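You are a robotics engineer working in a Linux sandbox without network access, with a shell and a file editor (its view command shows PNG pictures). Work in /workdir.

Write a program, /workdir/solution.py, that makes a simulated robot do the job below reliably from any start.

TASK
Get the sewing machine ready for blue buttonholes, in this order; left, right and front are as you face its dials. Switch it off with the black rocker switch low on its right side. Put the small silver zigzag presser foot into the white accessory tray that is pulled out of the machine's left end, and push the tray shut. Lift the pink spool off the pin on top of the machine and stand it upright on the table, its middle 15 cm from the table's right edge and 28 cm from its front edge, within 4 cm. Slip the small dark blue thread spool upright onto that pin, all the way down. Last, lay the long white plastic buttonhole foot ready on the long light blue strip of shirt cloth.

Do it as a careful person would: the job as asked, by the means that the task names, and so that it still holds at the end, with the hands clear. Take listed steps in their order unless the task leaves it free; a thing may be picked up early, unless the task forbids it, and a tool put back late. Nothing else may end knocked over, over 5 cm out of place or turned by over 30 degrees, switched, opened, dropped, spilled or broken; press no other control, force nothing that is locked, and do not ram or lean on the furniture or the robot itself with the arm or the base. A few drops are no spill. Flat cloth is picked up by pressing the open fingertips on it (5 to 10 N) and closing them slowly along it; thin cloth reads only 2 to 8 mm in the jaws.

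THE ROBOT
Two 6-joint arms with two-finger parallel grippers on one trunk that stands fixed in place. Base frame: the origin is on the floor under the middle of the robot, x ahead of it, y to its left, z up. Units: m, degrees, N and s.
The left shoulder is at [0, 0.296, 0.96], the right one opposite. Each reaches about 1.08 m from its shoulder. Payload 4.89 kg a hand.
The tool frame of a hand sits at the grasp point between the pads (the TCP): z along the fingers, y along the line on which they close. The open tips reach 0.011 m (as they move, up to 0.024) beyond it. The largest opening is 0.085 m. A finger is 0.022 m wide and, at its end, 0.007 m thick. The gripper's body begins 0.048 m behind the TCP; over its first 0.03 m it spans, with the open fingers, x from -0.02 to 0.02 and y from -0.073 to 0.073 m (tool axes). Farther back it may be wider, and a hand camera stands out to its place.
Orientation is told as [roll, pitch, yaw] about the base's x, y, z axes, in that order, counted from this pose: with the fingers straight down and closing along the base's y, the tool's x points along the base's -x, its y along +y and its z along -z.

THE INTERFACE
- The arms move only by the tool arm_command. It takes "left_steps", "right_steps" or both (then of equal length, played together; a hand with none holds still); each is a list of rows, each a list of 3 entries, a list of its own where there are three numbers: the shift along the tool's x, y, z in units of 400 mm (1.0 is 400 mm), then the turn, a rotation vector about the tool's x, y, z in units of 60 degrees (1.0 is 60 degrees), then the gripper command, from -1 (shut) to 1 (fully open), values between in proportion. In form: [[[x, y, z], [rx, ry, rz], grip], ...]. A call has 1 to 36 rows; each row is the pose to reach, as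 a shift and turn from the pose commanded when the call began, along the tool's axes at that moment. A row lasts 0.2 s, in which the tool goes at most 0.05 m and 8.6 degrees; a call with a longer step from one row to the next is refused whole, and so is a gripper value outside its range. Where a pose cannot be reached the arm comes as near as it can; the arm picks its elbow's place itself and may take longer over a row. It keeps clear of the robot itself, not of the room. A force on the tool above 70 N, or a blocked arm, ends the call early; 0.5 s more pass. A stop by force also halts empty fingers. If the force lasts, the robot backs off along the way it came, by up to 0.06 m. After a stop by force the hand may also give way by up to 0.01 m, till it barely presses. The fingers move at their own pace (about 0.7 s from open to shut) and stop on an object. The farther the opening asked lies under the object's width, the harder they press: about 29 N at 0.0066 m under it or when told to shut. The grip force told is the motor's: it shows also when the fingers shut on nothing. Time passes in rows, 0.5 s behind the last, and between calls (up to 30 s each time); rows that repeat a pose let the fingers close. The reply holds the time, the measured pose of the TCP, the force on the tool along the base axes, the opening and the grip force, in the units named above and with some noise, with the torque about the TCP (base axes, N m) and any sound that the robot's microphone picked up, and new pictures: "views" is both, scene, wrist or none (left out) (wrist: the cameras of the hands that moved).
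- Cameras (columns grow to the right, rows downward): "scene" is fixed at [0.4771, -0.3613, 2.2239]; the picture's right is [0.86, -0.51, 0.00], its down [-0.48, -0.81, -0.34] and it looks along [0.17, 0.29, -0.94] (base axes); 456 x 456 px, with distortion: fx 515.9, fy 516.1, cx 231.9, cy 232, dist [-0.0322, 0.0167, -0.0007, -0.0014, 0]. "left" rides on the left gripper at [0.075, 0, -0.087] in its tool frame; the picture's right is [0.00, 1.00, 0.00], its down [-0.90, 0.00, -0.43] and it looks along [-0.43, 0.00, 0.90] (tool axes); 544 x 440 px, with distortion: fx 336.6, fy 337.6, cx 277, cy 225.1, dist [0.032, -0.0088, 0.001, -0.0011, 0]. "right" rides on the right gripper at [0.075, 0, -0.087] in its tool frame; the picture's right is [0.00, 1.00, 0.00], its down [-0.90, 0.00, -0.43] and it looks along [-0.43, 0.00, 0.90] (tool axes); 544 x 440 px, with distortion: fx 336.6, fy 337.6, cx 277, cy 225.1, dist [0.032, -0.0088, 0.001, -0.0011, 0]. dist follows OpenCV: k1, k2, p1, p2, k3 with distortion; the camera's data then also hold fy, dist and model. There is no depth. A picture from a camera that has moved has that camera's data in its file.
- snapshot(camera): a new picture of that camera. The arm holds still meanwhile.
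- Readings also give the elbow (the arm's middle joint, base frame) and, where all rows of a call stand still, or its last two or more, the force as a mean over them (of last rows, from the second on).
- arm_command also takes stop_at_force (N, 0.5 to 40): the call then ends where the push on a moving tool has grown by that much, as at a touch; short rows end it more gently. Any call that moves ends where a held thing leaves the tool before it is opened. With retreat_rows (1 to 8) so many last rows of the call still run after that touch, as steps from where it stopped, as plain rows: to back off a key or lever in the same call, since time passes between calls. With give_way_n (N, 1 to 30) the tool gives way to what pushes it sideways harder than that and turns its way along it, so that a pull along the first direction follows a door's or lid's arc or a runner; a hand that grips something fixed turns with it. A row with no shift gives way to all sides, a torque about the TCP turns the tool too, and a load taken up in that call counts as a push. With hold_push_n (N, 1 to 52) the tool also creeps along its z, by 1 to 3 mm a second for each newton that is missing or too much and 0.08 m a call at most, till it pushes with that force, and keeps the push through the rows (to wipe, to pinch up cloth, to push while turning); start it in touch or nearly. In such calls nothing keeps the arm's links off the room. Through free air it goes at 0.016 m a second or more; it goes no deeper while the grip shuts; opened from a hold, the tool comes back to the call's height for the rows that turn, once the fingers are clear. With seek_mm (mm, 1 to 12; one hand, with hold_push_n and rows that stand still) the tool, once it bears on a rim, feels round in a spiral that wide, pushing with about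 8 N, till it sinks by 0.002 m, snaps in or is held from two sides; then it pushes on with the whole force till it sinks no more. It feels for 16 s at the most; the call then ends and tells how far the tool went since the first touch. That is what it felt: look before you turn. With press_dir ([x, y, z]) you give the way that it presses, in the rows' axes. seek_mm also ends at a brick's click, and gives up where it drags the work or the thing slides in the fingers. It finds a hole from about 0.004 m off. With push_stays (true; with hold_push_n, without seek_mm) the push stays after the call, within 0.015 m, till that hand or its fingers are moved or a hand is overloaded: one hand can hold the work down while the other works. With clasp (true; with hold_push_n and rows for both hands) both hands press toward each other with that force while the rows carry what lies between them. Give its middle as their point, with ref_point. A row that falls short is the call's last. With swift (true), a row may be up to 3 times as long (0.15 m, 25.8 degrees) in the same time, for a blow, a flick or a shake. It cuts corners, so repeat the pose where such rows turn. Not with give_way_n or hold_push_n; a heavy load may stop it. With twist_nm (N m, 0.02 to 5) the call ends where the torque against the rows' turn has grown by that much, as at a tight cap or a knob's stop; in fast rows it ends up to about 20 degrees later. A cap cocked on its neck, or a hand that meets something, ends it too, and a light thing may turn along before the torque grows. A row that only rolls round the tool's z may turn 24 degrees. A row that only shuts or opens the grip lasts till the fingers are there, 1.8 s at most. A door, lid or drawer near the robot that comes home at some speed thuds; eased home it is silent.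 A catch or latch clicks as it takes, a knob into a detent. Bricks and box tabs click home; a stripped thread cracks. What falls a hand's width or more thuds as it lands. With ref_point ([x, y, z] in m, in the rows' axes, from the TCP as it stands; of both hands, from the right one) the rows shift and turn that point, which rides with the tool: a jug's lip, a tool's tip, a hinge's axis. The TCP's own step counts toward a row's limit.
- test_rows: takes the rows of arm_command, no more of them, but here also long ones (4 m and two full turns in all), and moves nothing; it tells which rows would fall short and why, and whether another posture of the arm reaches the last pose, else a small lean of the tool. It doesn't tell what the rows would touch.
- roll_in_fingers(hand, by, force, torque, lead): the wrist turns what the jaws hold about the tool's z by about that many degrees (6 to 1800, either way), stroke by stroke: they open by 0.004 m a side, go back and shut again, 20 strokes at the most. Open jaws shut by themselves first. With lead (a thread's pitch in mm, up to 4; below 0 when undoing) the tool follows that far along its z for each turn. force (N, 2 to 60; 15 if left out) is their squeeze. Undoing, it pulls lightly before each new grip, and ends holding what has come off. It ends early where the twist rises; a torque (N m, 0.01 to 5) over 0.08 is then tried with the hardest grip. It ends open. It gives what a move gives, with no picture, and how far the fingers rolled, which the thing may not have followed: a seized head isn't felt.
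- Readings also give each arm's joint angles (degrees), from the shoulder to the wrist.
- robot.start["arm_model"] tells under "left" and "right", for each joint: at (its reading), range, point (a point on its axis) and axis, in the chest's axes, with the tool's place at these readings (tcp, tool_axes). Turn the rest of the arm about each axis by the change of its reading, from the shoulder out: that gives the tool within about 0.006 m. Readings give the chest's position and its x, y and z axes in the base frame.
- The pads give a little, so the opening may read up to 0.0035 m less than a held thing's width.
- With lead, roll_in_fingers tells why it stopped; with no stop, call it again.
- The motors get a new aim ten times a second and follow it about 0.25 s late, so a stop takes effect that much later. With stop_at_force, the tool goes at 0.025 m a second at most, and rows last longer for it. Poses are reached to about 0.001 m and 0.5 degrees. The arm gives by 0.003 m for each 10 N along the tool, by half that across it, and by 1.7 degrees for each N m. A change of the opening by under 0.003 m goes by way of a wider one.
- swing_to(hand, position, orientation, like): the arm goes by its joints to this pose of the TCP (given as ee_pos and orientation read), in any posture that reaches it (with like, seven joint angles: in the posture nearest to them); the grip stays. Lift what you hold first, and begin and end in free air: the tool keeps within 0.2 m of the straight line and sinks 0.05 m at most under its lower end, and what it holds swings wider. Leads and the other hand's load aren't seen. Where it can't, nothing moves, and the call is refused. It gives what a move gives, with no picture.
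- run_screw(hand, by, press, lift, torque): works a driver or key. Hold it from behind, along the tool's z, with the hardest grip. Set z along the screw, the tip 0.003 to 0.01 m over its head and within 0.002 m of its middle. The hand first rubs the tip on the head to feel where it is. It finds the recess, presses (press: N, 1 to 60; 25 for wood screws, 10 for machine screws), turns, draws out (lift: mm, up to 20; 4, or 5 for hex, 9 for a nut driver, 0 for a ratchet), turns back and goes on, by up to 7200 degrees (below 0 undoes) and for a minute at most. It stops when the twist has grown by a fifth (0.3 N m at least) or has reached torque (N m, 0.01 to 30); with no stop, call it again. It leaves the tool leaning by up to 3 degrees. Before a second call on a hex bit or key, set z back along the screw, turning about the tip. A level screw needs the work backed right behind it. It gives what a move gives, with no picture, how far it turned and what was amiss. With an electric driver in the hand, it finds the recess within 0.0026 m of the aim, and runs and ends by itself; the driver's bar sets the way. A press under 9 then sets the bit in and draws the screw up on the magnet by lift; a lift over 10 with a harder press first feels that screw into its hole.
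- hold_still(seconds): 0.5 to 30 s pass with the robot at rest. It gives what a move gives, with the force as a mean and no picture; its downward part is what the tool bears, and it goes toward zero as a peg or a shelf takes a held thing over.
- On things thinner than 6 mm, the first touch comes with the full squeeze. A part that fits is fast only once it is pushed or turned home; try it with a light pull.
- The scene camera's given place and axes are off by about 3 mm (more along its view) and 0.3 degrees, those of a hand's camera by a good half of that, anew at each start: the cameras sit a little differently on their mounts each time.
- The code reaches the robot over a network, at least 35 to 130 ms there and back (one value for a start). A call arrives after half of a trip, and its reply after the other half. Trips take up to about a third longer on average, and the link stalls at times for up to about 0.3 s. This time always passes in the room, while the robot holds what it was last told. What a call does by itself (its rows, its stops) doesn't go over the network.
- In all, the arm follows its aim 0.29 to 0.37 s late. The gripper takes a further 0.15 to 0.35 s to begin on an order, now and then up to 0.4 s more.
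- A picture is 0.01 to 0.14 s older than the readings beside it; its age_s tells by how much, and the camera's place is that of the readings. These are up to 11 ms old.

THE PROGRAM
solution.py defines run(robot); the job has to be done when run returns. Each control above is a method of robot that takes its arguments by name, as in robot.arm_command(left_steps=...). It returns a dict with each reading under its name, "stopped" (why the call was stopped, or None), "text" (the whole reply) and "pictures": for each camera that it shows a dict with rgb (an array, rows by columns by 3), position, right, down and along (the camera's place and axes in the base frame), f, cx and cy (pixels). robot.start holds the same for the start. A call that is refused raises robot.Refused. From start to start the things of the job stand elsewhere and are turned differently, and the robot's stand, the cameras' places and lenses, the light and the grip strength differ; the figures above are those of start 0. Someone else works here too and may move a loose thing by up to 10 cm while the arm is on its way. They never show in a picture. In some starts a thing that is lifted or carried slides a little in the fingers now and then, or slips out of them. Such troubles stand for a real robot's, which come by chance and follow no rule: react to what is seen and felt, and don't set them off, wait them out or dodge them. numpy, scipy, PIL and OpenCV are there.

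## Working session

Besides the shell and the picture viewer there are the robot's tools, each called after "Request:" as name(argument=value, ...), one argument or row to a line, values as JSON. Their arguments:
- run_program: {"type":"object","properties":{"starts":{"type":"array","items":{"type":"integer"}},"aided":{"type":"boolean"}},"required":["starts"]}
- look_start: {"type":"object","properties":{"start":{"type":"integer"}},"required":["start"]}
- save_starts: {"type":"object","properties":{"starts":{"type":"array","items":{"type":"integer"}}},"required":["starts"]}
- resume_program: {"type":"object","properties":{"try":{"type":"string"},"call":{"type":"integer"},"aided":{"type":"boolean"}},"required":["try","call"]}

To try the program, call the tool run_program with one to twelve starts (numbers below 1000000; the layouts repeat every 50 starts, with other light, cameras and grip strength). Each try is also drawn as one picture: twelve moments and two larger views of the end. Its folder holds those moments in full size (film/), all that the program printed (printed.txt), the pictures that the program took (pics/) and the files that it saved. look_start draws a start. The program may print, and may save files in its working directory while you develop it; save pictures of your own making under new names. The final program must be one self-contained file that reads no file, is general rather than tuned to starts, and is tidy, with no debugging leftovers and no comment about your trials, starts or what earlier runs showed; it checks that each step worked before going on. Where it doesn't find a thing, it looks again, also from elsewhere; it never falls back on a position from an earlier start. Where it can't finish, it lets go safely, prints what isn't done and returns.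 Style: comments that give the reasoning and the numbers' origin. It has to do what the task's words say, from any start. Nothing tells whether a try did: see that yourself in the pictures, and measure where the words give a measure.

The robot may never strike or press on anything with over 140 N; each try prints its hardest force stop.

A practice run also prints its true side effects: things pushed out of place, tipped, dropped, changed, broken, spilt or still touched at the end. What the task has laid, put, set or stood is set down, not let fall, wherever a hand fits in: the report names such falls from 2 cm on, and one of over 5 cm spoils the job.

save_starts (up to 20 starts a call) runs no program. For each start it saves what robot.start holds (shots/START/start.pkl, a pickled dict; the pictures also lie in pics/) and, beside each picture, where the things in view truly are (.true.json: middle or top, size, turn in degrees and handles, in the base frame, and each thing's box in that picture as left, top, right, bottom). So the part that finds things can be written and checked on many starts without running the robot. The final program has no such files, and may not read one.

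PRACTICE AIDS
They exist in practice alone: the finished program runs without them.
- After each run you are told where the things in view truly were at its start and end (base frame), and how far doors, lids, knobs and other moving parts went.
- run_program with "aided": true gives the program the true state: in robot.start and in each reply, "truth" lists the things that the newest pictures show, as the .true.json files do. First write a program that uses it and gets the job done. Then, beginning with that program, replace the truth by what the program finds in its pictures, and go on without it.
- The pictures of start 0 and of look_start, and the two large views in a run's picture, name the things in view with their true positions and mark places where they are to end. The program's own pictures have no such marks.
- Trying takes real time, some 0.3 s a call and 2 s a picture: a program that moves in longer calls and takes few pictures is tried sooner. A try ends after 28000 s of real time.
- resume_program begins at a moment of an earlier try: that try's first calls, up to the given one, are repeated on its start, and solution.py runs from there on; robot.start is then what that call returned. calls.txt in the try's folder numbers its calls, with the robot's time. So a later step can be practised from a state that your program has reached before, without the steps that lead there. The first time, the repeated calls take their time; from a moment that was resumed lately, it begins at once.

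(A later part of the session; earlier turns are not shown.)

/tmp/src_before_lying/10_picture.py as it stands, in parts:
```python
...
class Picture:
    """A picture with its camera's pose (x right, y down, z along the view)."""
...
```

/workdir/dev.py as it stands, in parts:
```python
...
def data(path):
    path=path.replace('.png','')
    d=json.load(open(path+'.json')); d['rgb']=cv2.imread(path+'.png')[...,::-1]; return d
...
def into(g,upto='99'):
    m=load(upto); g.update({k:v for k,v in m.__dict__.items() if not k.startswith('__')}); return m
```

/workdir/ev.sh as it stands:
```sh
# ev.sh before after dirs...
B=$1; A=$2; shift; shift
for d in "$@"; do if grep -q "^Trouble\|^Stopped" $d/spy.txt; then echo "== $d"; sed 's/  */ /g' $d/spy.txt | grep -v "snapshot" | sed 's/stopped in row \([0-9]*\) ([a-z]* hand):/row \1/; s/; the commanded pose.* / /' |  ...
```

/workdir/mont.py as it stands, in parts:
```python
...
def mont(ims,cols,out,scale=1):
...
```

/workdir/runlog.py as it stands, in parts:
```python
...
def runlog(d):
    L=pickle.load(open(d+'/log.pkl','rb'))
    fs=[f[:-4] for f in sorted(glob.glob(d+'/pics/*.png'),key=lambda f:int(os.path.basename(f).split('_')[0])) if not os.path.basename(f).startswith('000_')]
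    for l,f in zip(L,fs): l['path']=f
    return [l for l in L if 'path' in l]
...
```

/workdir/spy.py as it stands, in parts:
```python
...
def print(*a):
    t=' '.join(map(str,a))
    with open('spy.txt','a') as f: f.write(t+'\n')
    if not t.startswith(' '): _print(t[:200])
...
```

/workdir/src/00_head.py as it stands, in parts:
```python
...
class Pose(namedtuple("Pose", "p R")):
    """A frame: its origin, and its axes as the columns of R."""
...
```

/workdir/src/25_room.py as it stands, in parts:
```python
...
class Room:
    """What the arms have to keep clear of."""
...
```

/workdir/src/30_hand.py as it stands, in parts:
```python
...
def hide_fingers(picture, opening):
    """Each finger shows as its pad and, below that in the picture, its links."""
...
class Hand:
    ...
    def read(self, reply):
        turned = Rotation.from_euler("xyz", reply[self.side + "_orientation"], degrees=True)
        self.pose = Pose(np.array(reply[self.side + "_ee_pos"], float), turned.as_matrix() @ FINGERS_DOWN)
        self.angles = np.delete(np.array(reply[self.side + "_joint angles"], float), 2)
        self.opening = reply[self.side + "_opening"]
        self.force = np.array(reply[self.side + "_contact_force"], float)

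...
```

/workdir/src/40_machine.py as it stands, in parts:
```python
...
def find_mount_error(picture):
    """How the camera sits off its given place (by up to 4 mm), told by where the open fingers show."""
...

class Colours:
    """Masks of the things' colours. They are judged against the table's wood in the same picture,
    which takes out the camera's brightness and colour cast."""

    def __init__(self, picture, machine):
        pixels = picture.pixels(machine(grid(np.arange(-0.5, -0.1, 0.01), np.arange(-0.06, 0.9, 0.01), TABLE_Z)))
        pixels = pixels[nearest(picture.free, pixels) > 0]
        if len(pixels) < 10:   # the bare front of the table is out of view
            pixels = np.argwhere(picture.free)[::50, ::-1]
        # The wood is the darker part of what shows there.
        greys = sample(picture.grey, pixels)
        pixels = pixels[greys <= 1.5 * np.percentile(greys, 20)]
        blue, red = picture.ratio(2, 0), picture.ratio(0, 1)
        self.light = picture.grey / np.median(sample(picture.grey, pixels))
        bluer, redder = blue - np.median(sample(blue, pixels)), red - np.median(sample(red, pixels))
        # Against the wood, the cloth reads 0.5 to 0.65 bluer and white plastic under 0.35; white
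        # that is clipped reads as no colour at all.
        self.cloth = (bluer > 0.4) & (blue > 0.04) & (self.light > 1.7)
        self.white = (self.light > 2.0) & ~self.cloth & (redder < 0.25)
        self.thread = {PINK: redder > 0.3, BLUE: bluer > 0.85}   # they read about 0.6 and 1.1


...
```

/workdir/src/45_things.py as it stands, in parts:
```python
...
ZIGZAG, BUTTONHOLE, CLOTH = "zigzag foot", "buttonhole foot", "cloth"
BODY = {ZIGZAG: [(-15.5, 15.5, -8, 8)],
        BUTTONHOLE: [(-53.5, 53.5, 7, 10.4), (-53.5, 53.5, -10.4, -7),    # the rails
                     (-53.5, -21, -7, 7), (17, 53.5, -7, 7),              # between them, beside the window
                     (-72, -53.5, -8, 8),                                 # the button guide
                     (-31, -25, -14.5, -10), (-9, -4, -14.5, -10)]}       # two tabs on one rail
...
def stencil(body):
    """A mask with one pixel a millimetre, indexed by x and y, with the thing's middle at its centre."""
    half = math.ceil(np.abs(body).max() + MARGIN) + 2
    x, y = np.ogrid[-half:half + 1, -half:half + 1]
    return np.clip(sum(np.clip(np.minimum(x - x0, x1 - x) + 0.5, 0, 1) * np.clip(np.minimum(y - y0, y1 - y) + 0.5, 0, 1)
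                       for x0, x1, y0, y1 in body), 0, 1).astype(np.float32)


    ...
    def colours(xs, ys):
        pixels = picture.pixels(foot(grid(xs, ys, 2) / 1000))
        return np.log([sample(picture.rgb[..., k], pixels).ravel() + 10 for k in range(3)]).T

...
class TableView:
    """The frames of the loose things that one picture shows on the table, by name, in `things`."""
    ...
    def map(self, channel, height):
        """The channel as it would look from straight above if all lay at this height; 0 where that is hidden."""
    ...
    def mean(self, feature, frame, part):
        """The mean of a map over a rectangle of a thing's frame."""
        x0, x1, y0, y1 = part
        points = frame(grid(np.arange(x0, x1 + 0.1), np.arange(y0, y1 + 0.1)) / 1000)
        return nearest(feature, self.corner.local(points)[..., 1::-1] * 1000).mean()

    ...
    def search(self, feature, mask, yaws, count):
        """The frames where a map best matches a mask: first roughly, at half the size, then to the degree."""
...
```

```bash
cd /workdir; cat src/45_things.py; cat src/42_parts.py
```

```text
# ---------------------------------------------------------------------------------------------
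# Seeing the loose things on the table
# ---------------------------------------------------------------------------------------------
# A foot's frame lies on the table under its middle, with x along it. Its parts are rectangles
# (x from, x to, y from, y to) in millimetres, measured on rectified pictures of it.

ZIGZAG, BUTTONHOLE, CLOTH = "zigzag foot", "buttonhole foot", "cloth"
BODY = {ZIGZAG: [(-15.5, 15.5, -8, 8)],
        BUTTONHOLE: [(-53.5, 53.5, 7, 10.4), (-53.5, 53.5, -10.4, -7),    # the rails
                     (-53.5, -21, -7, 7), (17, 53.5, -7, 7),              # between them, beside the window
                     (-72, -53.5, -8, 8),                                 # the button guide
                     (-31, -25, -14.5, -10), (-9, -4, -14.5, -10)]}       # two tabs on one rail
CLOTH_SIZE = vec(0.24, 0.09)
MARGIN = 6   # mm of bare ground round a foot that count in the search for it
ZIGZAG_EDGES = np.concatenate([edge((-0.0145, s * 0.008, 0.002), (0.0145, s * 0.008, 0.002), (0, -s, 0), 20) for s in (-1, 1)]
                              + [edge((s * 0.0155, -0.007, 0.002), (s * 0.0155, 0.007, 0.002), (-s, 0, 0), 10) for s in (-1, 1)])


def foot_balls(foot, name):
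    """Balls in the foot's corners and along its sides."""
    points = [(x, y, 3) for x0, x1, y0, y1 in BODY[name] for y in {min(y0 + 3, y1 - 3), max(y0 + 3, y1 - 3)}
              for x in np.linspace(x0 + 3, x1 - 3, math.ceil((x1 - x0) / 7))]
    return np.c_[foot(np.array(points) / 1000), np.full(len(points), 0.004)]


def thing_balls(name, frame):
    return foot_balls(frame, name) if name in BODY else spool_balls(frame)


def stencil(body):
    """A mask with one pixel a millimetre, indexed by x and y, with the thing's middle at its centre."""
    half = math.ceil(np.abs(body).max() + MARGIN) + 2
    x, y = np.ogrid[-half:half + 1, -half:half + 1]
    return np.clip(sum(np.clip(np.minimum(x - x0, x1 - x) + 0.5, 0, 1) * np.clip(np.minimum(y - y0, y1 - y) + 0.5, 0, 1)
                       for x0, x1, y0, y1 in body), 0, 1).astype(np.float32)


def matches(feature, mask, margin, yaws, count):
    """Where a map is high under a mask and low in a margin round it: the best (x, y, yaw), in map
    pixels and degrees."""
    border = cv2.dilate(mask, disc(margin)) - mask
    kernel = mask / mask.sum() - border / border.sum()
    centre = (len(mask) // 2,) * 2
    scores = np.array([cv2.filter2D(feature, -1, cv2.warpAffine(kernel, cv2.getRotationMatrix2D(centre, yaw, 1), mask.shape),
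                                    borderType=cv2.BORDER_CONSTANT) for yaw in yaws])
    best, found = scores.max(axis=0), []
    for _ in range(count):
        x, y = np.unravel_index(best.argmax(), best.shape)
        found.append((x, y, yaws[scores[:, x, y].argmax()]))
        cv2.circle(best, (int(y), int(x)), 3 * margin, -1, -1)
    return found


def toe_evidence(picture, foot):
    """How clearly the ground shows through the zigzag foot's needle slot (4.5 mm from its middle) and
    through the slit between its toes, if these lie toward the frame's x."""
    def colours(xs, ys):
        pixels = picture.pixels(foot(grid(xs, ys, 2) / 1000))
        return np.log([sample(picture.rgb[..., k], pixels).ravel() + 10 for k in range(3)]).T

    def steel(xs, ys):
        return np.linalg.norm(colours(xs, ys) - ground, axis=1).mean()

    ground = np.median(colours(range(-14, 15, 2), (-12, 12)), axis=0)
    along, across = np.arange(7, 15, 0.5), np.arange(-2.5, 2.6, 0.5)
    return (max(steel([x - 3, x + 3], across) - steel([x], across) for x in (3.5, 4.5, 5.5))
            + max(steel(along, [y - 2.5, y + 2.5]) - steel(along, [y]) for y in (-0.7, 0, 0.7)))


class TableView:
    """The frames of the loose things that one picture shows on the table, by name, in `things`."""

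    def __init__(self, picture, room, names):
        self.picture, self.room = picture, room
        self.colours = Colours(picture, room.machine)
        # Maps have one pixel a millimetre. They cover 0.6 by 0.65 m of the table, round where the camera looks.
        middle = room.table.local(picture.on_plane(picture.centre, TABLE_Z * UP))
        self.corner = room.table @ level_pose(*np.clip(middle[:2] - 0.35, 0, [0.15, 0.6]), TABLE_Z, 0)
        self.points = self.corner(grid(np.arange(600) / 1000, np.arange(650) / 1000))
        self.blank = np.zeros(self.points.shape[:2], np.uint8)   # 1 on what is already accounted for
        self.projections = {}
        self.things = {name: spool for name, spool in self.find_upright_spools().items() if name in names}
        for name, find in ((PINK, lambda: self.find_lying_spool(PINK)), (BLUE, lambda: self.find_lying_spool(BLUE)),
                           (CLOTH, self.find_cloth), (BUTTONHOLE, self.find_buttonhole_foot), (ZIGZAG, self.find_zigzag_foot)):
            frame = find() if name in names and name not in self.things else None
            if frame is not None:
                self.things[name] = frame

    def map(self, channel, height):
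        """The channel as it would look from straight above if all lay at this height; 0 where that is hidden."""
        picture = self.picture
        if height not in self.projections:
            points = self.points + height * UP
            in_sight = np.uint8(self.room.in_sight(picture.camera.p, points[2::5, 2::5]))
            self.projections[height] = np.float32(picture.pixels(points)), cv2.resize(in_sight, self.blank.shape[::-1])
        pixels, in_sight = self.projections[height]
        shown = cv2.remap(picture.free, pixels, None, cv2.INTER_NEAREST) & in_sight & ~self.blank
        fine = picture.focal[0] * 0.001 / (picture.camera.p[2] - TABLE_Z)
        return cv2.remap(cv2.GaussianBlur(np.float32(channel), (0, 0), 0.45 * max(fine, 1)), pixels, None, cv2.INTER_LINEAR) * shown

    def frame(self, x, y, yaw):
        return self.corner @ level_pose(x / 1000, y / 1000, 0, yaw)

    def mean(self, feature, frame, part):
        """The mean of a map over a rectangle of a thing's frame."""
        x0, x1, y0, y1 = part
        points = frame(grid(np.arange(x0, x1 + 0.1), np.arange(y0, y1 + 0.1)) / 1000)
        return nearest(feature, self.corner.local(points)[..., 1::-1] * 1000).mean()

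    def covered(self, frame, body):
        x, y, _ = np.moveaxis(1000 * frame.local(self.points), -1, 0)
        return np.any([(x0 <= x) & (x <= x1) & (y0 <= y) & (y <= y1) for x0, x1, y0, y1 in body], axis=0)

    def search(self, feature, mask, yaws, count):
        """The frames where a map best matches a mask: first roughly, at half the size, then to the degree."""
        def halved(image, first=0):
            return cv2.GaussianBlur(image, (0, 0), 0.8)[first::2, first::2]

        half = len(mask) // 2 + 4
        for x, y, yaw in matches(halved(feature), halved(mask, half % 2), MARGIN // 2, yaws, count):
            patch = cv2.getRectSubPix(feature, (2 * half + 1,) * 2, (2.0 * y, 2.0 * x))
            dx, dy, yaw = matches(patch, mask, MARGIN, np.arange(yaw - 10, yaw + 10.1), 1)[0]
            yield self.frame(2 * x + dx - half, 2 * y + dy - half, yaw)

    def find_upright_spools(self):
        """A white disc with a dark hole at the spool's height, and thread of one colour below it."""
        picture = self.picture
        white = self.map(self.colours.white, SPOOL_HEIGHT)
        radius = np.hypot(*np.ogrid[-22:23, -22:23]) / 1000
        spools = {}
        for x, y, _ in matches(white, np.float32((radius > HOLE_RADIUS) & (radius < SPOOL_RADIUS)), 5, [0], 4):
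            spool = fit_flange(picture, self.frame(x, y, 0), [0.003, 0.003, 1e-5])
            if spool is not None:
                spools.setdefault(spool_name(picture, spool), spool)
                picture.hide(spool([rim(SPOOL_RADIUS + 0.002, z, range(0, 360, 30))[:, 0] for z in (0, SPOOL_HEIGHT)]))
        return spools

    def find_lying_spool(self, name):
        """A patch of the thread's colour and size, 50 by 27 mm, that the spool's outline fits."""
        thread = cv2.morphologyEx(np.uint8(self.map(self.colours.thread[name], SPOOL_RADIUS) > 0.5), cv2.MORPH_OPEN, disc(4))
        count, labels = cv2.connectedComponents(thread)
        for label in range(1, count):
            centre, size, angle = cv2.minAreaRect(np.float32(np.argwhere(labels == label)))
            if 40 < max(size) < 75 and 18 < min(size) < 45:
                spool = fit_lying_spool(self.picture, lying(self.frame(*centre, angle + 90 * (size[0] < size[1]))), name)
                if spool is not None:
                    return spool
        return None

    def find_cloth(self):
        """The box round the light blue, if it has the strip's size. The strip's sides wave by 1 cm."""
        cloth = cv2.morphologyEx(np.uint8(self.map(self.colours.cloth, 0.002) > 0.5), cv2.MORPH_OPEN, disc(4))
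        _, labels, stats, _ = cv2.connectedComponentsWithStats(cloth)
        pieces = np.flatnonzero(stats[:, cv2.CC_STAT_AREA] > 2000)[1:]   # the foot may cut it in two
        if not len(pieces):
            return None
        centre, size, angle = cv2.minAreaRect(np.float32(np.argwhere(np.isin(labels, pieces))))
        if np.abs(vec(max(size), min(size)) / 1000 - CLOTH_SIZE).max() > 0.03:
            return None
        cloth = self.frame(*centre, angle + 90 * (size[0] < size[1]))
        around = cloth(grid(np.linspace(-0.13, 0.13, 14), np.linspace(-0.055, 0.055, 6)))
        return cloth if self.picture.shows(around).mean() > 0.95 else None   # else there may be more of it

    def find_buttonhole_foot(self):
        white = self.map(self.colours.white, 0.004)
        for foot in self.search(white, stencil(BODY[BUTTONHOLE]), np.arange(0, 360, 6), 3):
            solid = min(self.mean(white, foot, part) for part in
                        ((-70, -55, -6, 6), (-50, -24, -8, 8), (20, 51, -8, 8), (-18, 14, 8, 9), (-18, 14, -9, -8)))
            beside = max(self.mean(white, foot, part) for part in ((-50, 50, 15, 18), (0, 50, -18, -15), (-14, 10, -2, 2)))
            if solid > 0.55 and beside < 0.4:
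                self.blank = cv2.dilate(np.uint8(self.covered(foot, BODY[BUTTONHOLE])), disc(3))
                return foot
        return None

    def find_zigzag_foot(self):
        """The steel mirrors the room, so it has no colour of its own. It shows as a busy patch on the
        smooth wood or cloth, and its straight sides tell it from the bobbin and the buttons."""
        picture = self.picture
        smooth = cv2.GaussianBlur(np.log(picture.grey + 20), (0, 0), 1.0)
        slopes = np.gradient(smooth)[::-1]
        # The wood's grain slopes by 0.01 a pixel, the foot's edges by 0.04 to 0.2.
        white = self.map(self.colours.white, 0.002)
        busy = np.maximum(self.map(np.clip(np.hypot(*slopes) / 0.02 - 1, 0, 1), 0.002), white)
        busy = cv2.morphologyEx(busy, cv2.MORPH_CLOSE, disc(4))
        blur = 3000 * (picture.camera.p[2] - TABLE_Z) / picture.focal[0]   # an edge is busy for 3 pixels to each side

        def across_and_along(foot):
            at, along, normal = directions(picture.pixels(foot(ZIGZAG_EDGES)))
            slope = np.stack([sample(s, at) for s in slopes], axis=1)
            return np.abs(np.sum(slope * normal, axis=1)), np.abs(np.sum(slope * along, axis=1))

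        def sharpness(foot):
            across, along = across_and_along(foot)
            return np.mean(np.sqrt(across) - np.sqrt(along))

        feet = []
        for foot in self.search(busy, stencil(BODY[ZIGZAG] + blur * vec(-1, 1, -1, 1)), np.arange(0, 180, 10), 10):
            x, y = 17.5 + blur, 10 + blur
            ends, sides = [(-x - 6, -x, -12, 12), (x, x + 6, -12, 12)], [(-13, 13, y, y + 3), (-13, 13, -y - 3, -y)]
            beside = sorted(self.mean(busy, foot, part) for part in ends + sides)
            # It may have a neighbour on one side, but what goes on white past an end is the buttonhole foot.
            if (self.mean(busy, foot, (-15, 15, -7, 7)) < 0.6 or beside[2] > 0.4
                    or max(self.mean(white, foot, part) for part in ends) > 0.15
                    or not picture.shows(foot(1.3 * ZIGZAG_EDGES[:, 0])).all()):
                continue
            for step in (1, 0.5):
                foot = max((foot @ level_pose(step * dx / 1000, step * dy / 1000, 0, step * yaw) for dx, dy, yaw in
                            itertools.product(range(-2, 3), range(-1, 2), range(-6, 7, 3))), key=sharpness)
            across, along = across_and_along(foot)
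            doubt = 0.12 * (max(self.mean(white, foot, part) for part in sides) > 0.15)   # it may be that foot's end
            feet.append((np.mean((across > 0.02) & (across > 2 * along)) - doubt, foot))
        # The foot shows an edge along 0.7 to 0.95 of this outline, other things along 0.6 at most.
        share, foot = max(feet, key=lambda option: option[0], default=(0, None))
        if share < 0.65:
            return None
        return max((foot, foot @ level_pose(0, 0, 0, 180)), key=lambda frame: toe_evidence(picture, frame))
# ---------------------------------------------------------------------------------------------
# Seeing the rocker and the tray
# ---------------------------------------------------------------------------------------------

def find_rocker(picture, machine):
    """The place of the rocker's O and whether the machine is on, from a slanted view; or None."""
    step = 0.00025
    backs, ups = np.arange(-0.016, 0.016, step), np.arange(-0.016, 0.028, step)
    points = machine(SWITCH_OFF + grid(backs, ups)[..., [0, 2, 1]])
    face = np.float32(sample(picture.shade, picture.pixels(points)))
    # The rocker is the black patch on the white wall, and the marks are the bright islands in it.
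    black = face < (face.min() + np.percentile(face, 80)) / 2
    rocker = np.zeros(face.shape, np.uint8)
    cv2.fillConvexPoly(rocker, cv2.convexHull(cv2.findNonZero(np.uint8(black))), 1)
    marks = (face - np.median(face[black])) * cv2.erode(rocker, disc(4))
    _, _, stats, centres = cv2.connectedComponentsWithStats(np.uint8(marks > 0.5 * marks.max()))
    largest = 1 + np.argsort(stats[1:, cv2.CC_STAT_AREA])[-2:]
    if len(largest) < 2:
        return None
    (o_up, o_back), (i_up, i_back) = sorted(step * centres[largest], key=lambda centre: centre[0])
    if not 0.009 < i_up - o_up < 0.016:   # the marks are 12.5 mm apart
        return None
    # Seen from the front, the half that stands out of the wall seems to lie farther back.
    return machine(SWITCH_OFF + vec(backs[0] + o_back, 0, ups[0] + o_up)), o_back > i_back


# The upper edges of the tray's end cap that show against the table, with the tray shut.
TRAY_END_EDGE = edge((-0.08, TRAY_SHUT_Y, 0.843), (0.01, TRAY_SHUT_Y, 0.843), (0, -1, 0), 19)
TRAY_BACK_EDGE = edge((0.019, 0.247, 0.843), (0.019, 0.278, 0.843), (-1, 0, 0), 10)


def find_tray(picture, machine):
    """How far the tray's end lies back (x) and out (y) of its shut place, seen from above; or None."""
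    def outline(values):
        return picture.pixels(machine(np.vstack([TRAY_END_EDGE, TRAY_BACK_EDGE]) + [*values, 0]))

    def evidence(out):
        samples = outline([0, out])[:len(TRAY_END_EDGE)]
        return np.median(step_across(picture.shade, samples, 2) * nearest(picture.free, samples[:, 0]))

    out = max(np.arange(-0.01, TRAY_TRAVEL + 0.015, 0.0005), key=evidence)
    fit = fit_outline([(picture.shade, 1.0, outline)], [0, out], [0.002, 0.002], [5, 3], 1.5)
    return fit.values if fit.support > 0.5 else None


def bin_change(before, after, machine):
    """The area of the tray's bin (m2) that looks different in two pictures from one place."""
    step = 0.0005
    points = machine(grid(np.arange(*BIN_X, step), np.arange(*BIN_Y, step), BIN_FLOOR_Z + 0.01))
    a, b = (np.float32(np.log(sample(p.grey, p.pixels(points)) + 8)) for p in (before, after))
    # A shift of a pixel is no change: compare with the range of the neighbourhood.
    b -= np.median(b - a)
    change = np.maximum(b - cv2.dilate(a, disc(2)), cv2.erode(a, disc(2)) - b)
    changed = cv2.morphologyEx(np.uint8(change > 0.15), cv2.MORPH_CLOSE, disc(4))
    return cv2.morphologyEx(changed, cv2.MORPH_OPEN, disc(4)).sum() * step ** 2
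```

```bash
cd /workdir; cat runlog.py | head -40; ls runs/031_start115/pics | head -60 | tr '\n' ' '; cat mont.py
```

```text
import pickle,glob,os
def runlog(d):
    L=pickle.load(open(d+'/log.pkl','rb'))
    fs=[f[:-4] for f in sorted(glob.glob(d+'/pics/*.png'),key=lambda f:int(os.path.basename(f).split('_')[0])) if not os.path.basename(f).startswith('000_')]
    for l,f in zip(L,fs): l['path']=f
    return [l for l in L if 'path' in l]
if __name__=='__main__':
    import sys,cv2
    from mont import mont
    L=runlog(sys.argv[1]); ims=[]
    for l in L:
        if any(k in l['tag'] for k in sys.argv[4:]) or len(sys.argv)<5:
            im=cv2.imread(l['path']+'.png'); cv2.putText(im,os.path.basename(l['path'])+' '+l['tag'],(4,16),0,.55,(0,255,255),1,cv2.LINE_AA); ims.append(im)
    mont(ims,int(sys.argv[2]),'v/a.png',float(sys.argv[3])); print(len(ims))
000_left.json 000_left.png 000_right.json 000_right.png 000_scene.json 000_scene.png 003_left.json 003_left.png 007_right.json 007_right.png 014_right.json 014_right.png 017_right.json 017_right.png 023_right.json 023_right.png 029_right.json 029_right.png 039_right.json 039_right.png 046_left.json 046_left.png 049_left.json 049_left.png 053_left.json 053_left.png 079_left.json 079_left.png 094_left.json 094_left.png 101_right.json 101_right.png 106_right.json 106_right.png 118_right.json 118_right.png 125_right.json 125_right.png 130_right.json 130_right.png 132_right.json 132_right.png 136_right.json 136_right.png 140_right.json 140_right.png 144_right.json 144_right.png 156_right.json 156_right.png 167_right.json 167_right.png 173_left.json 173_left.png 176_left.json 176_left.png 179_left.json 179_left.png 183_left.json 183_left.png import sys,cv2,numpy as np
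def mont(ims,cols,out,scale=1):
    h=max(i.shape[0] for i in ims); w=max(i.shape[1] for i in ims)
    rows=(len(ims)+cols-1)//cols
    M=np.zeros((rows*h,cols*w,3),np.uint8)
    for k,i in enumerate(ims):
        if i.ndim==2: i=cv2.cvtColor(i,cv2.COLOR_GRAY2BGR)
        M[k//cols*h:k//cols*h+i.shape[0],k%cols*w:k%cols*w+i.shape[1]]=i
    if scale!=1: M=cv2.resize(M,None,fx=scale,fy=scale,interpolation=cv2.INTER_CUBIC if scale>1 else cv2.INTER_AREA)
    cv2.imwrite(out,M)
if __name__=='__main__':
    out,cols,scale=sys.argv[1],int(sys.argv[2]),float(sys.argv[3])
    mont([cv2.imread(f) for f in sys.argv[4:]],cols,out,scale)
```

```bash
cd /workdir; python3 - <<'P'
from runlog import *
from mont import mont
import cv2
ims=[]
for d,ns in (('runs/031_start115',(144,147)),('runs/031_start150',(147,150))):
    for l in runlog(d):
        if l['n'] in ns: ims.append(cv2.imread(l['path']+'.png')); print(l['path'])
mont(ims,2,'v/a.png',1)
P
cat dev.py; cat t27.py
```

```text
runs/031_start115/pics/176_left
runs/031_start115/pics/179_left
runs/031_start150/pics/180_right
runs/031_start150/pics/183_right
import glob,json,cv2,numpy as np,types,sys
def load(upto='99'):
    m=types.ModuleType('sol'); sys.modules['sol']=m
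    for f in sorted(glob.glob('/workdir/src/[0-9]*.py')):
        if f.split('/')[-1][:2]<=upto: exec(compile(open(f).read(),f,'exec'),m.__dict__)
    return m
def data(path):
    path=path.replace('.png','')
    d=json.load(open(path+'.json')); d['rgb']=cv2.imread(path+'.png')[...,::-1]; return d
def bgr(pic): return np.ascontiguousarray(pic.rgb[...,::-1].clip(0,255).astype(np.uint8))
def overlay(pic,uv,box=None,k=3,gamma=.7,col=(0,255,0)):
    im=(255*(bgr(pic)/255.)**gamma).astype(np.uint8)
    x0,y0,x1,y1=box or (0,0,im.shape[1],im.shape[0])
    x0=max(0,x0);y0=max(0,y0)
    o=cv2.resize(im[y0:y1,x0:x1],None,fx=k,fy=k,interpolation=cv2.INTER_CUBIC)
    for u,v in np.reshape(uv,(-1,2)): cv2.circle(o,(int((u-x0+.5)*k*8),int((v-y0+.5)*k*8)),8,col,-1,cv2.LINE_AA,3)
    return o
def into(g,upto='99'):
    m=load(upto); g.update({k:v for k,v in m.__dict__.items() if not k.startswith('__')}); return m
from dev import *
from runlog import runlog
import sys
m=into(globals())
fo=m.fit_outline
def spy(views,start,*a,**k):
    f=fo(views,start,*a,**k); spy.last=f; return f
m.fit_outline=spy
for d in sys.argv[1:]:
    me={}
    for l in runlog(d):
        if me.get(l['camera']) is None: me[l['camera']]=find_mount_error(Picture(data(l['path'])))
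        T=l['truth'] or []
        ts=[t for t in T if t['name']=='thread spool' and t.get('tilt',0)>80]
        if not ts or not l['machine']: continue
        pic=Picture(data(l['path']),me[l['camera']]); hide_fingers(pic,l['last'][l['camera']+'_opening'])
        room=Room(); room.machine=Pose(*l['machine']); room.table=Pose(*l['table']); room.tray_out=l['tray_out']
        for t in ts:
            c=np.array(t['centre'])
            if not pic.shows(c+rim(.025,0,range(0,360,45))[:,0]).all() or np.linalg.norm(pic.camera.p-c)>.36: continue
            if c[2]>1: F={n:find_on_machine(pic,room.machine,n) for n in(PINK,BLUE)}
            else: F=TableView(pic,room,{PINK,BLUE}).things
            F=[f for f in F.values() if f and distance(f(SPOOL_MIDDLE),c)<.02]
            print(d[5:],l['n'],l['tag'].split('/')[-1],[(((f(SPOOL_MIDDLE)-c)*1000).round(1).tolist(),round(lean(f))) for f in F],round(spy.last.support,2))
```

View /workdir/v/a.png

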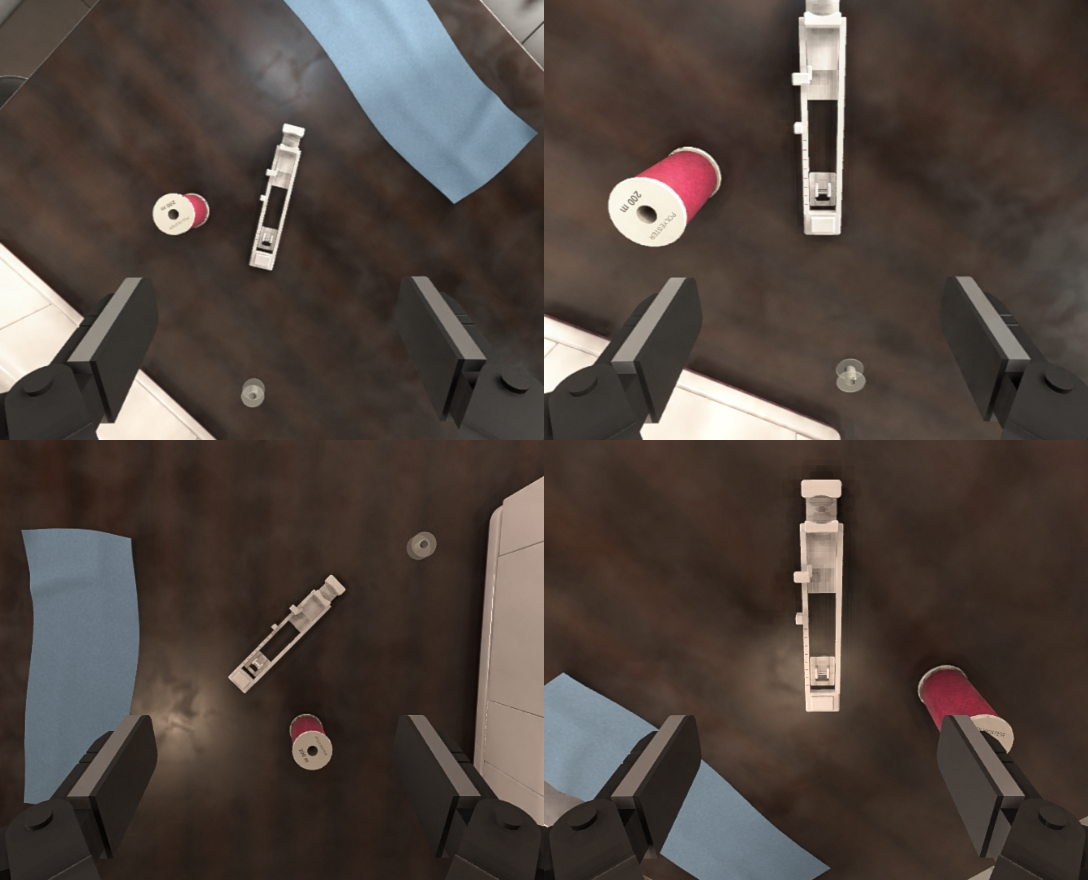

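```bash
cd /workdir; cat src/10_picture.py | sed -n 1,154p | grep -n "class Colours" ; grep -n "class Colours" src/*; python3 - <<'P'
import re
s=open('/workdir/src/44_spools.py').read()+open('/workdir/src/40_machine.py').read()+open('/workdir/src/10_picture.py').read()
i=s.index('class Colours'); print(s[i:i+2600])
P
cat > t30.py <<'P'
from dev import *
from runlog import runlog
import sys
m=into(globals())
def views(d,ns=None,tag=None):
    me={}
    for l in runlog(d):
        if me.get(l['camera']) is None: me[l['camera']]=find_mount_error(Picture(data(l['path'])))
        if not l['table'] or (ns and l['n'] not in ns) or (tag and not tag(l)): continue
        pic=Picture(data(l['path']),me[l['camera']]); hide_fingers(pic,l['last'][l['camera']+'_opening'])
        room=Room(); room.machine=Pose(*l['machine']); room.table=Pose(*l['table']); room.tray_out=l['tray_out']
        yield l,pic,room
if __name__=='__main__':
  ims=[]
  for d,ns in (('runs/031_start115',(144,147)),('runs/031_start150',(147,150))):
    for l,pic,room in views(d,ns):
        v=TableView(pic,room,set()); white=v.map(v.colours.white,.004)
        for foot in v.search(white, stencil(BODY[BUTTONHOLE]), np.arange(0, 360, 6), 1):
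            print(d,l['n'],foot.p.round(4),round(foot.yaw),[round(float(v.mean(white,foot,p)),2) for p in ((-70, -55, -6, 6), (-50, -24, -8, 8), (20, 51, -8, 8), (-18, 14, 8, 9), (-18, 14, -9, -8),(-50, 50, 15, 18), (0, 50, -18, -15), (-14, 10, -2, 2))])
        ims.append(np.uint8(255*v.colours.white))
  from mont import mont; mont(ims,2,'v/a.png',.8)
P
python3 t30.py
```

```text
src/40_machine.py:80:class Colours:
class Colours:
    """Masks of the things' colours. They are judged against the table's wood in the same picture,
    which takes out the camera's brightness and colour cast."""

    def __init__(self, picture, machine):
        pixels = picture.pixels(machine(grid(np.arange(-0.5, -0.1, 0.01), np.arange(-0.06, 0.9, 0.01), TABLE_Z)))
        pixels = pixels[nearest(picture.free, pixels) > 0]
        if len(pixels) < 10:   # the bare front of the table is out of view
            pixels = np.argwhere(picture.free)[::50, ::-1]
        # The wood is the darker part of what shows there.
        greys = sample(picture.grey, pixels)
        pixels = pixels[greys <= 1.5 * np.percentile(greys, 20)]
        blue, red = picture.ratio(2, 0), picture.ratio(0, 1)
        self.light = picture.grey / np.median(sample(picture.grey, pixels))
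        bluer, redder = blue - np.median(sample(blue, pixels)), red - np.median(sample(red, pixels))
        # Against the wood, the cloth reads 0.5 to 0.65 bluer and white plastic under 0.35; white
        # that is clipped reads as no colour at all.
        self.cloth = (bluer > 0.4) & (blue > 0.04) & (self.light > 1.7)
        self.white = (self.light > 2.0) & ~self.cloth & (redder < 0.25)
        self.thread = {PINK: redder > 0.3, BLUE: bluer > 0.85}   # they read about 0.6 and 1.1


def find_table(pictures, machine):
    """The table's frame, from pictures taken at different places over it.

    An edge is a straight step in brightness that falls on the same line at the table's height in
    two pictures; the floor's joints and shadows lie deeper and do not."""
    bare = [picture.free & ~cv2.dilate(np.uint8(Colours(picture, machine).cloth), np.ones((9, 9))) for picture in pictures]

    def strongest(axis, offsets, spans):
        best = (0.0, None)
        for yaw in np.arange(-4, 4.1, 0.5):
            frame = machine @ level_pose(0, 0, TABLE_Z, yaw)
            points = frame(offsets[:, None, None] * np.eye(3)[axis] + spans[:, None] * np.eye(3)[1 - axis])
            steps = []
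            for picture, usable in zip(pictures, bare):
                pixels = picture.pixels(points)
                shade = np.ma.array(sample(picture.shade, pixels), mask=nearest(usable, pixels) == 0)
                step = shade[4:] - shade[:-4]
                # The median passes over whatever lies along a part of the line; 18 cm of it must show.
                steps.append(np.abs(np.ma.median(step, axis=1).filled(0)) * (step.count(axis=1) >= 18))
            second = np.sort(steps, axis=0)[-2]
            if second.max() > best[0]:
            
runs/031_start115 144 [0.5935 0.1209 0.76  ] 31 [0.99, 1.0, 0.87, 0.95, 0.97, 0.0, 0.0, 0.0]
runs/031_start115 147 [0.5945 0.122  0.76  ] 31 [0.36, 0.99, 0.87, 0.96, 0.89, 0.0, 0.0, 0.0]
runs/031_start150 147 [ 0.7564 -0.0055  0.76  ] -135 [1.0, 1.0, 0.87, 0.92, 0.98, 0.0, 0.0, 0.0]
runs/031_start150 150 [ 0.7564 -0.0065  0.76  ] -134 [0.99, 1.0, 0.92, 0.97, 0.89, 0.0, 0.56, 0.0]
```

View /workdir/v/a.png

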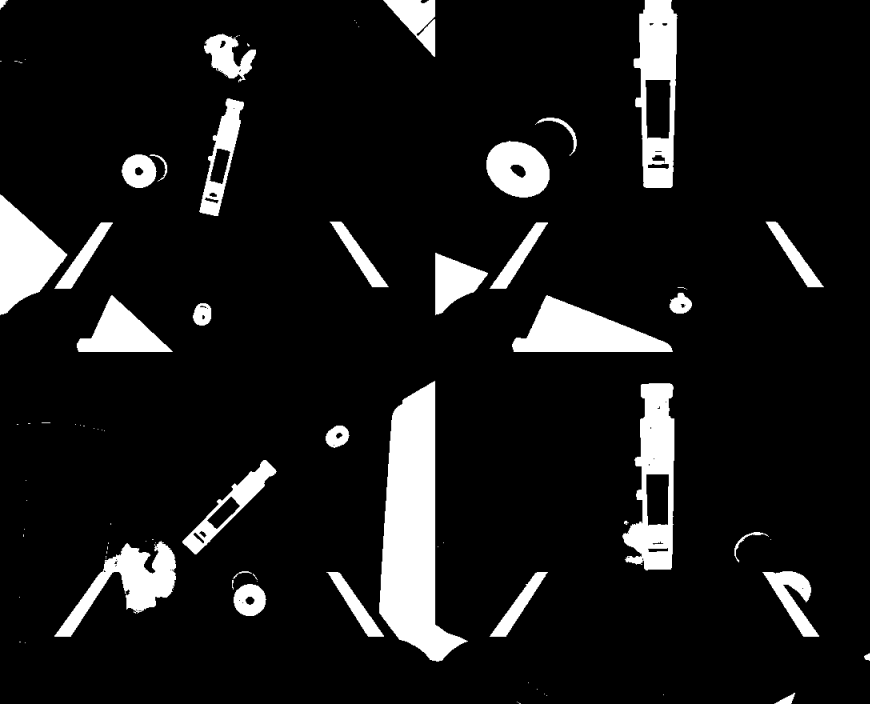

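```bash
cd /workdir; bash ev.sh 14 14 runs/031_start112 | cut -c1-170 | head -75; bash ev.sh 12 16 runs/031_start116 | cut -c1-170 | head -70
```

```text
== runs/031_start112
 = find_tray [0.0002, 0.0988] 0.2s
 38 79.5 l 10 [0.4515, 0.2761, 0.9532] [0.0, 19.9, 75.0] F [0.2, 0.6, -0.9] w 0.0854 find
 = note blue - | butt [0.5125 0.1512] -111 | clot - | zigz [0.443 0.246] 151 2.0s
 41 86.3 l 14 [0.4378, 0.2476, 0.8533] [-0.1, 0.1, 151.5] F [0.3, 0.3, -1.1] w 0.0854 take_foot
 = note blue - | butt - | clot - | zigz - 1.6s
 44 90.6 l 6 [0.4132, 0.2542, 0.9517] [0.1, 19.9, 164.9] F [0.5, 0.0, -1.0] w 0.0854 find
 = note blue - | butt [0.5145 0.1516] -111 | clot - | zigz [0.4439 0.2463] 150 1.9s
 47 95.2 l 6 [0.4399, 0.2489, 0.852] [-0.1, -0.1, 150.4] F [0.4, 0.5, 0.2] w 0.0854 take_foot
 = note blue - | butt - | clot - | zigz [0.4434 0.2474] 151 1.8s
 49 98.9 l 1 [0.4399, 0.249, 0.852] [-0.1, 0.0, 150.5] F [-0.3, 0.4, 0.9] w 0.0296 take_foot
 50 100.2 l 3 [0.4387, 0.2492, 0.7993] [-0.1, 0.0, 151.5] F [0.3, -0.1, 0.6] w 0.0296 take_foot
 51 103.5 l 16 stop=2.5 [0.4397, 0.2502, 0.7836] [-0.1, 0.0, 151.5] F [-0.2, 0.5, 0.5] w 0.0296 TOUCH take_foot
 52 104.8 l 1 [0.4397, 0.25, 0.7845] [0.0, 0.0, 151.5] F [0.1, -0.1, 3.2] w 0.0118 take_foot
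 53 106.8 l 1 [0.4397, 0.25, 0.7841] [0.0, 0.0, 151.5] F [-1.0, 0.4, 1.7] w 0.0 take_foot
Trouble: the fingers missed the zigzag foot.
 54 108.6 l 5 [0.4396, 0.2508, 0.8729] [0.0, 0.0, 151.5] F [0.2, -0.2, -0.4] w 0.0 rise
 56 113.5 l 14 [0.7397, 0.3442, 0.9292] [0.0, 20.0, 90.0] F [-0.7, 1.1, -0.1] w 0.0 foot_in_tray
 57 115.5 l 1 [0.7397, 0.3443, 0.9294] [-0.1, 20.0, 90.0] F [-0.5, 0.3, -0.5] w 0.0852 foot_in_tray
 = bin_change 0.0 0.0s
 60 119.3 l 10 [0.451, 0.2755, 0.952] [0.2, 20.0, 75.2] F [-0.1, 0.0, 0.0] w 0.0852 find
 = note blue - | butt [0.5135 0.1516] -111 | clot - | zigz [0.4425 0.1866] 127 1.7s
 63 125.0 l 11 [0.44, 0.1911, 0.8526] [0.0, 0.0, 126.8] F [-0.8, -0.1, 0.3] w 0.0852 take_foot
 = note blue - | butt [0.5145 0.1526] -111 | clot - | zigz - 2.2s
 66 130.6 l 7 [0.415, 0.2017, 0.9521] [0.0, 20.2, 150.0] F [-0.7, -0.7, 0.0] w 0.0852 find
 = note blue [0.4641 0.0175] 0 | butt [0.5145 0.1516] -111 | clot - | zigz [0.4428 0.1867] 125 1.7s
 69 135.2 l 7 [0.4397, 0.1911, 0.8536] [0.2, 0.1, 125.5] F [0.0, -0.5, -0.1] w 0.0852 take_foot
 = note blue - | butt [0.5145 0.1526] -111 | clot - | zigz - 1.9s
 72 140.4 l 7 [0.4168, 0.2009, 0.952] [0.1, 20.1, 149.9] F [0.6, 0.4, 0.2] w 0.0852 find
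 = note blue [0.4641 0.0176] 0 | butt [0.5145 0.1516] -111 | clot - | zigz [0.4428 0.1867] 126 2.0s
--
 123 252.9 l 6 [0.4397, 0.1906, 0.8531] [0.0, 0.0, 125.6] F [0.1, -0.1, 0.1] w 0.0852 take_foot
 = note blue - | butt [0.5145 0.1526] -111 | clot - | zigz - 2.1s
 126 258.5 l 7 [0.4168, 0.2024, 0.9512] [0.0, 20.0, 149.8] F [1.0, -0.4, 0.1] w 0.0852 find
 = note blue [0.464 0.0173] 0 | butt [0.5135 0.1506] -111 | clot - | zigz [0.4428 0.1867] 125 1.6s
 129 263.2 l 7 [0.44, 0.1907, 0.8541] [0.1, -0.1, 125.5] F [-0.4, -0.9, 0.0] w 0.0852 take_foot
 = note blue - | butt [0.5145 0.1526] -111 | clot - | zigz - 1.4s
 132 267.9 l 7 [0.4172, 0.2014, 0.9528] [0.2, 20.1, 149.9] F [0.3, 0.7, -0.5] w 0.0852 find
 = note blue [0.4638 0.0175] 0 | butt [0.5135 0.1506] -111 | clot - | zigz [0.4427 0.186 ] 125 2.0s
 135 273.2 l 7 [0.4383, 0.1895, 0.8524] [0.1, 0.0, 125.5] F [1.2, 0.3, -0.5] w 0.0852 take_foot
 = note blue - | butt [0.5145 0.1526] -111 | clot - | zigz - 1.4s
 138 278.0 l 7 [0.4168, 0.2009, 0.9506] [-0.3, 20.0, 150.1] F [-0.3, 0.2, 0.2] w 0.0852 find
 = note blue [0.4641 0.0176] 0 | butt [0.5145 0.1516] -111 | clot - | zigz [0.4428 0.1867] 125 1.5s
 141 282.9 l 7 [0.4388, 0.1907, 0.8547] [0.0, -0.1, 125.4] F [-0.7, 0.0, 0.1] w 0.0852 take_foot
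 = note blue - | butt [0.5145 0.1516] -111 | clot - | zigz [0.443 0.1871] -54 1.4s
Trouble: the zigzag foot is not where it was seen.
 144 288.8 l 12 [0.7399, 0.3428, 0.9299] [0.1, 19.7, 90.1] F [-0.2, 1.1, 0.2] w 0.0852 foot_in_tray
 = bin_change 0.0 0.0s
 147 292.8 l 10 [0.4571, 0.2131, 0.9534] [0.0, 20.1, 60.1] F [0.3, 0.5, -0.3] w 0.0852 find
 = note blue [0.463 0.0178] 0 | butt [0.5125 0.1506] -111 | clot - | zigz [0.4419 0.1866] 126 2.1s
 150 299.3 l 12 [0.4392, 0.1909, 0.8541] [-0.1, 0.1, 125.8] F [0.6, 0.2, 0.3] w 0.0852 take_foot
 = note blue - | butt [0.5145 0.1526] -111 | clot - | zigz - 1.7s
 153 305.0 l 7 [0.4178, 0.2024, 0.9513] [0.3, 20.2, 149.9] F [-0.4, -0.2, -0.2] w 0.0852 find
 = note blue [0.464 0.0177] 0 | butt [0.5135 0.1506] -111 | clot - | zigz [0.4428 0.1868] 124 2.2s
 156 310.5 l 7 [0.4389, 0.1917, 0.8536] [-0.2, -0.1, 124.7] F [0.6, 0.2, -0.4] w 0.0852 take_foot
 = note blue - | butt [0.5145 0.1526] -111 | clot - | zigz [0.4439 0.1862] 127 1.9s
 158 314.2 l 1 [0.4389, 0.1918, 0.8539] [-0.2, 0.0, 124.8] F [0.6, 0.0, 0.2] w 0.0305 take_foot
 159 315.5 l 3 [0.4413, 0.1899, 0.7996] [0.1, 0.2, 126.8] F [-0.3, -0.4, 0.4] w 0.0305 take_foot
 160 318.8 l 16 stop=2.5 [0.4413, 0.19, 0.7835] [0.0, 0.2, 126.8] F [-0.7, 0.5, 0.0] w 0.0305 TOUCH take_foot
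 161 320.1 l 1 [0.4414, 0.1898, 0.7844] [0.1, 0.2, 126.8] F [-0.3, 0.6, 3.2] w 0.0159 take_foot
== runs/031_start116
 34 70.5 l 18 [0.8783, 0.2938, 0.9328] [-0.1, 20.2, 104.7] F [0.1, -0.4, 0.4] w 0.0853 look_at_tray
 = find_tray [0.0, 0.0978] 0.1s
 37 74.4 l 8 [0.6917, 0.1822, 0.9511] [-0.1, 19.9, 75.0] F [0.9, -0.2, 0.7] w 0.0853 find
 = note blue - | butt [0.6565 0.0984] -180 | clot - | zigz [0.682 0.1525] -71 2.1s
 40 82.8 l 22 [0.6845, 0.1488, 0.8565] [-0.1, -0.3, -68.3] F [-0.2, 0.0, -0.9] w 0.0853 take_foot
 41 83.8 l 1 [0.6846, 0.1477, 0.8541] [0.0, 0.2, -70.4] F [-0.8, 0.2, 0.0] w 0.0853 take_foot
 = note blue - | butt [0.6565 0.1004] -180 | clot - | zigz [0.6823 0.1531] -73 1.9s
 43 87.4 l 1 [0.6846, 0.1477, 0.8542] [0.0, 0.2, -70.3] F [0.3, -0.2, -0.4] w 0.0299 take_foot
 44 88.7 l 3 [0.6848, 0.1489, 0.7987] [0.1, -0.2, -72.7] F [0.5, 0.2, -0.6] w 0.0299 take_foot
 45 92.1 l 16 stop=2.5 [0.6833, 0.1483, 0.7836] [0.2, -0.2, -72.7] F [0.5, -0.3, -0.9] w 0.0299 TOUCH take_foot
 46 93.4 l 1 [0.6832, 0.1481, 0.7842] [0.1, -0.2, -72.7] F [-0.2, 0.3, 1.9] w 0.0125 take_foot
 47 94.7 l 1 [0.683, 0.1481, 0.7838] [0.0, -0.1, -72.7] F [-1.0, -0.9, 2.5] w 0.0 take_foot
Trouble: the fingers missed the zigzag foot.
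 48 96.4 l 5 [0.6841, 0.1481, 0.873] [0.1, -0.2, -72.7] F [0.2, -0.8, 0.0] w 0.0 rise
 50 103.2 l 22 [0.7692, 0.2727, 1.0122] [-8.4, 13.7, 69.4] F [0.7, 0.0, -0.2] w 0.0 foot_in_tray
 51 105.9 l 10 [0.879, 0.2929, 0.9293] [0.2, 19.9, 105.2] F [0.2, 0.1, 0.3] w 0.0 foot_in_tray
 52 107.7 l 1 [0.8793, 0.2929, 0.9285] [0.2, 20.0, 105.2] F [0.1, 0.4, 0.2] w 0.0851 foot_in_tray
 = bin_change 0.0 0.0s
 55 111.4 l 8 [0.6894, 0.1825, 0.9531] [-0.1, 19.6, 74.9] F [-0.1, -0.7, -0.6] w 0.0851 find
 = note blue - | butt [0.6565 0.0984] -180 | clot - | zigz [0.7374 0.2084] -100 1.8s
 58 119.5 l 22 [0.7274, 0.2, 0.8711] [-2.8, -2.6, -65.4] F [-0.3, 0.1, -0.6] w 0.0851 take_foot
 59 121.5 l 6 [0.7367, 0.2029, 0.8535] [-0.3, -0.1, -99.8] F [-0.5, 0.1, 0.9] w 0.0851 take_foot
 = note blue - | butt - | clot - | zigz [0.7374 0.209 ] -101 1.8s
 61 124.9 l 1 [0.7368, 0.2029, 0.8538] [-0.2, -0.2, -99.7] F [0.1, -0.2, 0.3] w 0.0298 take_foot
 62 126.2 l 3 [0.7363, 0.2043, 0.7989] [0.2, 0.0, -100.9] F [0.2, 1.0, 0.7] w 0.0298 take_foot
 63 129.4 l 16 stop=2.5 [0.7365, 0.204, 0.7837] [0.1, 0.0, -100.8] F [0.7, 0.7, 0.3] w 0.0298 TOUCH take_foot
 64 131.4 l 1 [0.7363, 0.2038, 0.7842] [0.1, 0.0, -101.3] F [-1.0, 0.4, 2.5] w 0.016 take_foot
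 65 132.5 l 1 [0.7363, 0.2039, 0.7842] [0.1, 0.0, -101.3] F [-0.3, 0.0, 3.8] w 0.016 take_foot
 66 133.6 l 2 [0.736, 0.2039, 0.8015] [0.1, 0.0, -101.3] F [-0.6, -0.1, 0.4] w 0.016 stow_zigzag_foot
 67 137.5 l 10 [0.7594, 0.2141, 0.8004] [-0.1, 0.1, -50.6] F [0.1, -0.5, -0.4] w 0.016 stow_zigzag_foot
 68 140.8 l 10 [0.7831, 0.2244, 0.8025] [0.0, 0.2, 0.4] F [-1.1, 0.4, -0.3] w 0.0001 row 10 the held thing left the tool stow_zigzag_foot
Trouble: the zigzag foot slipped out of the fingers.
 69 142.5 l 5 [0.7821, 0.2244, 0.893] [0.0, 0.2, 0.4] F [0.3, 0.6, -0.2] w 0.0001 rise
 71 149.1 l 21 [0.8785, 0.2929, 0.9302] [-0.2, 20.0, 104.8] F [0.1, -0.2, 1.0] w 0.0001 foot_in_tray
 72 150.7 l 1 [0.8784, 0.2929, 0.9303] [-0.2, 20.0, 104.8] F [0.4, -0.2, -0.3] w 0.0851 foot_in_tray
 = bin_change 0.0 0.0s
 75 154.4 l 7 [0.7903, 0.2536, 0.9519] [0.0, 20.3, 75.1] F [0.0, 0.3, -0.2] w 0.0851 find
 = note blue - | butt [0.6562 0.0984] -180 | clot - | zigz [0.7805 0.2217] -9 1.9s
 78 161.5 l 17 [0.7861, 0.221, 0.8547] [-0.1, 0.0, -8.7] F [0.5, -0.5, 0.8] w 0.0851 take_foot
 = note blue - | butt - | clot - | zigz [0.7811 0.2219] -8 2.6s
 80 165.9 l 1 [0.7861, 0.221, 0.8545] [-0.1, 0.0, -8.7] F [0.1, -0.3, 0.2] w 0.0304 take_foot
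 81 167.2 l 3 [0.7857, 0.2222, 0.7988] [-0.1, 0.0, -7.7] F [-0.1, 0.2, -0.1] w 0.0304 take_foot
 82 170.3 l 16 stop=2.5 [0.7856, 0.221, 0.7834] [-0.1, 0.0, -7.7] F [-0.2, -0.2, 1.0] w 0.0304 TOUCH take_foot
 83 171.6 l 1 [0.7861, 0.2205, 0.7843] [0.0, 0.0, -7.7] F [-1.3, 0.9, 2.8] w 0.0161 take_foot
 84 172.5 l 1 [0.7861, 0.2203, 0.7843] [0.0, 0.0, -7.7] F [0.9, 1.3, 2.9] w 0.0161 take_foot
 85 173.6 l 2 [0.7867, 0.2214, 0.8014] [0.0, 0.0, -7.7] F [-0.2, -0.2, 0.4] w 0.0161 stow_zigzag_foot
 86 175.9 l 2 [0.7843, 0.2231, 0.8015] [0.0, 0.0, -3.5] F [-0.3, 0.4, 1.1] w 0.0161 stow_zigzag_foot
 87 176.9 l 2 [0.7832, 0.2238, 0.8013] [0.0, 0.0, 0.6] F [-0.4, -0.9, 0.5] w 0.0161 stow_zigzag_foot
```

```bash
cd /workdir; cat > t31.py <<'P'
from t30 import *
from mont import mont
ims=[]
src=open('src/45_things.py').read()
for l,pic,room in views('runs/031_start112',(42,48,64,70)):
    ims.append(cv2.imread(l['path']+'.png'))
mont(ims,2,'v/a.png',1)
P
python3 t31.py
```

```text
(no output)
```

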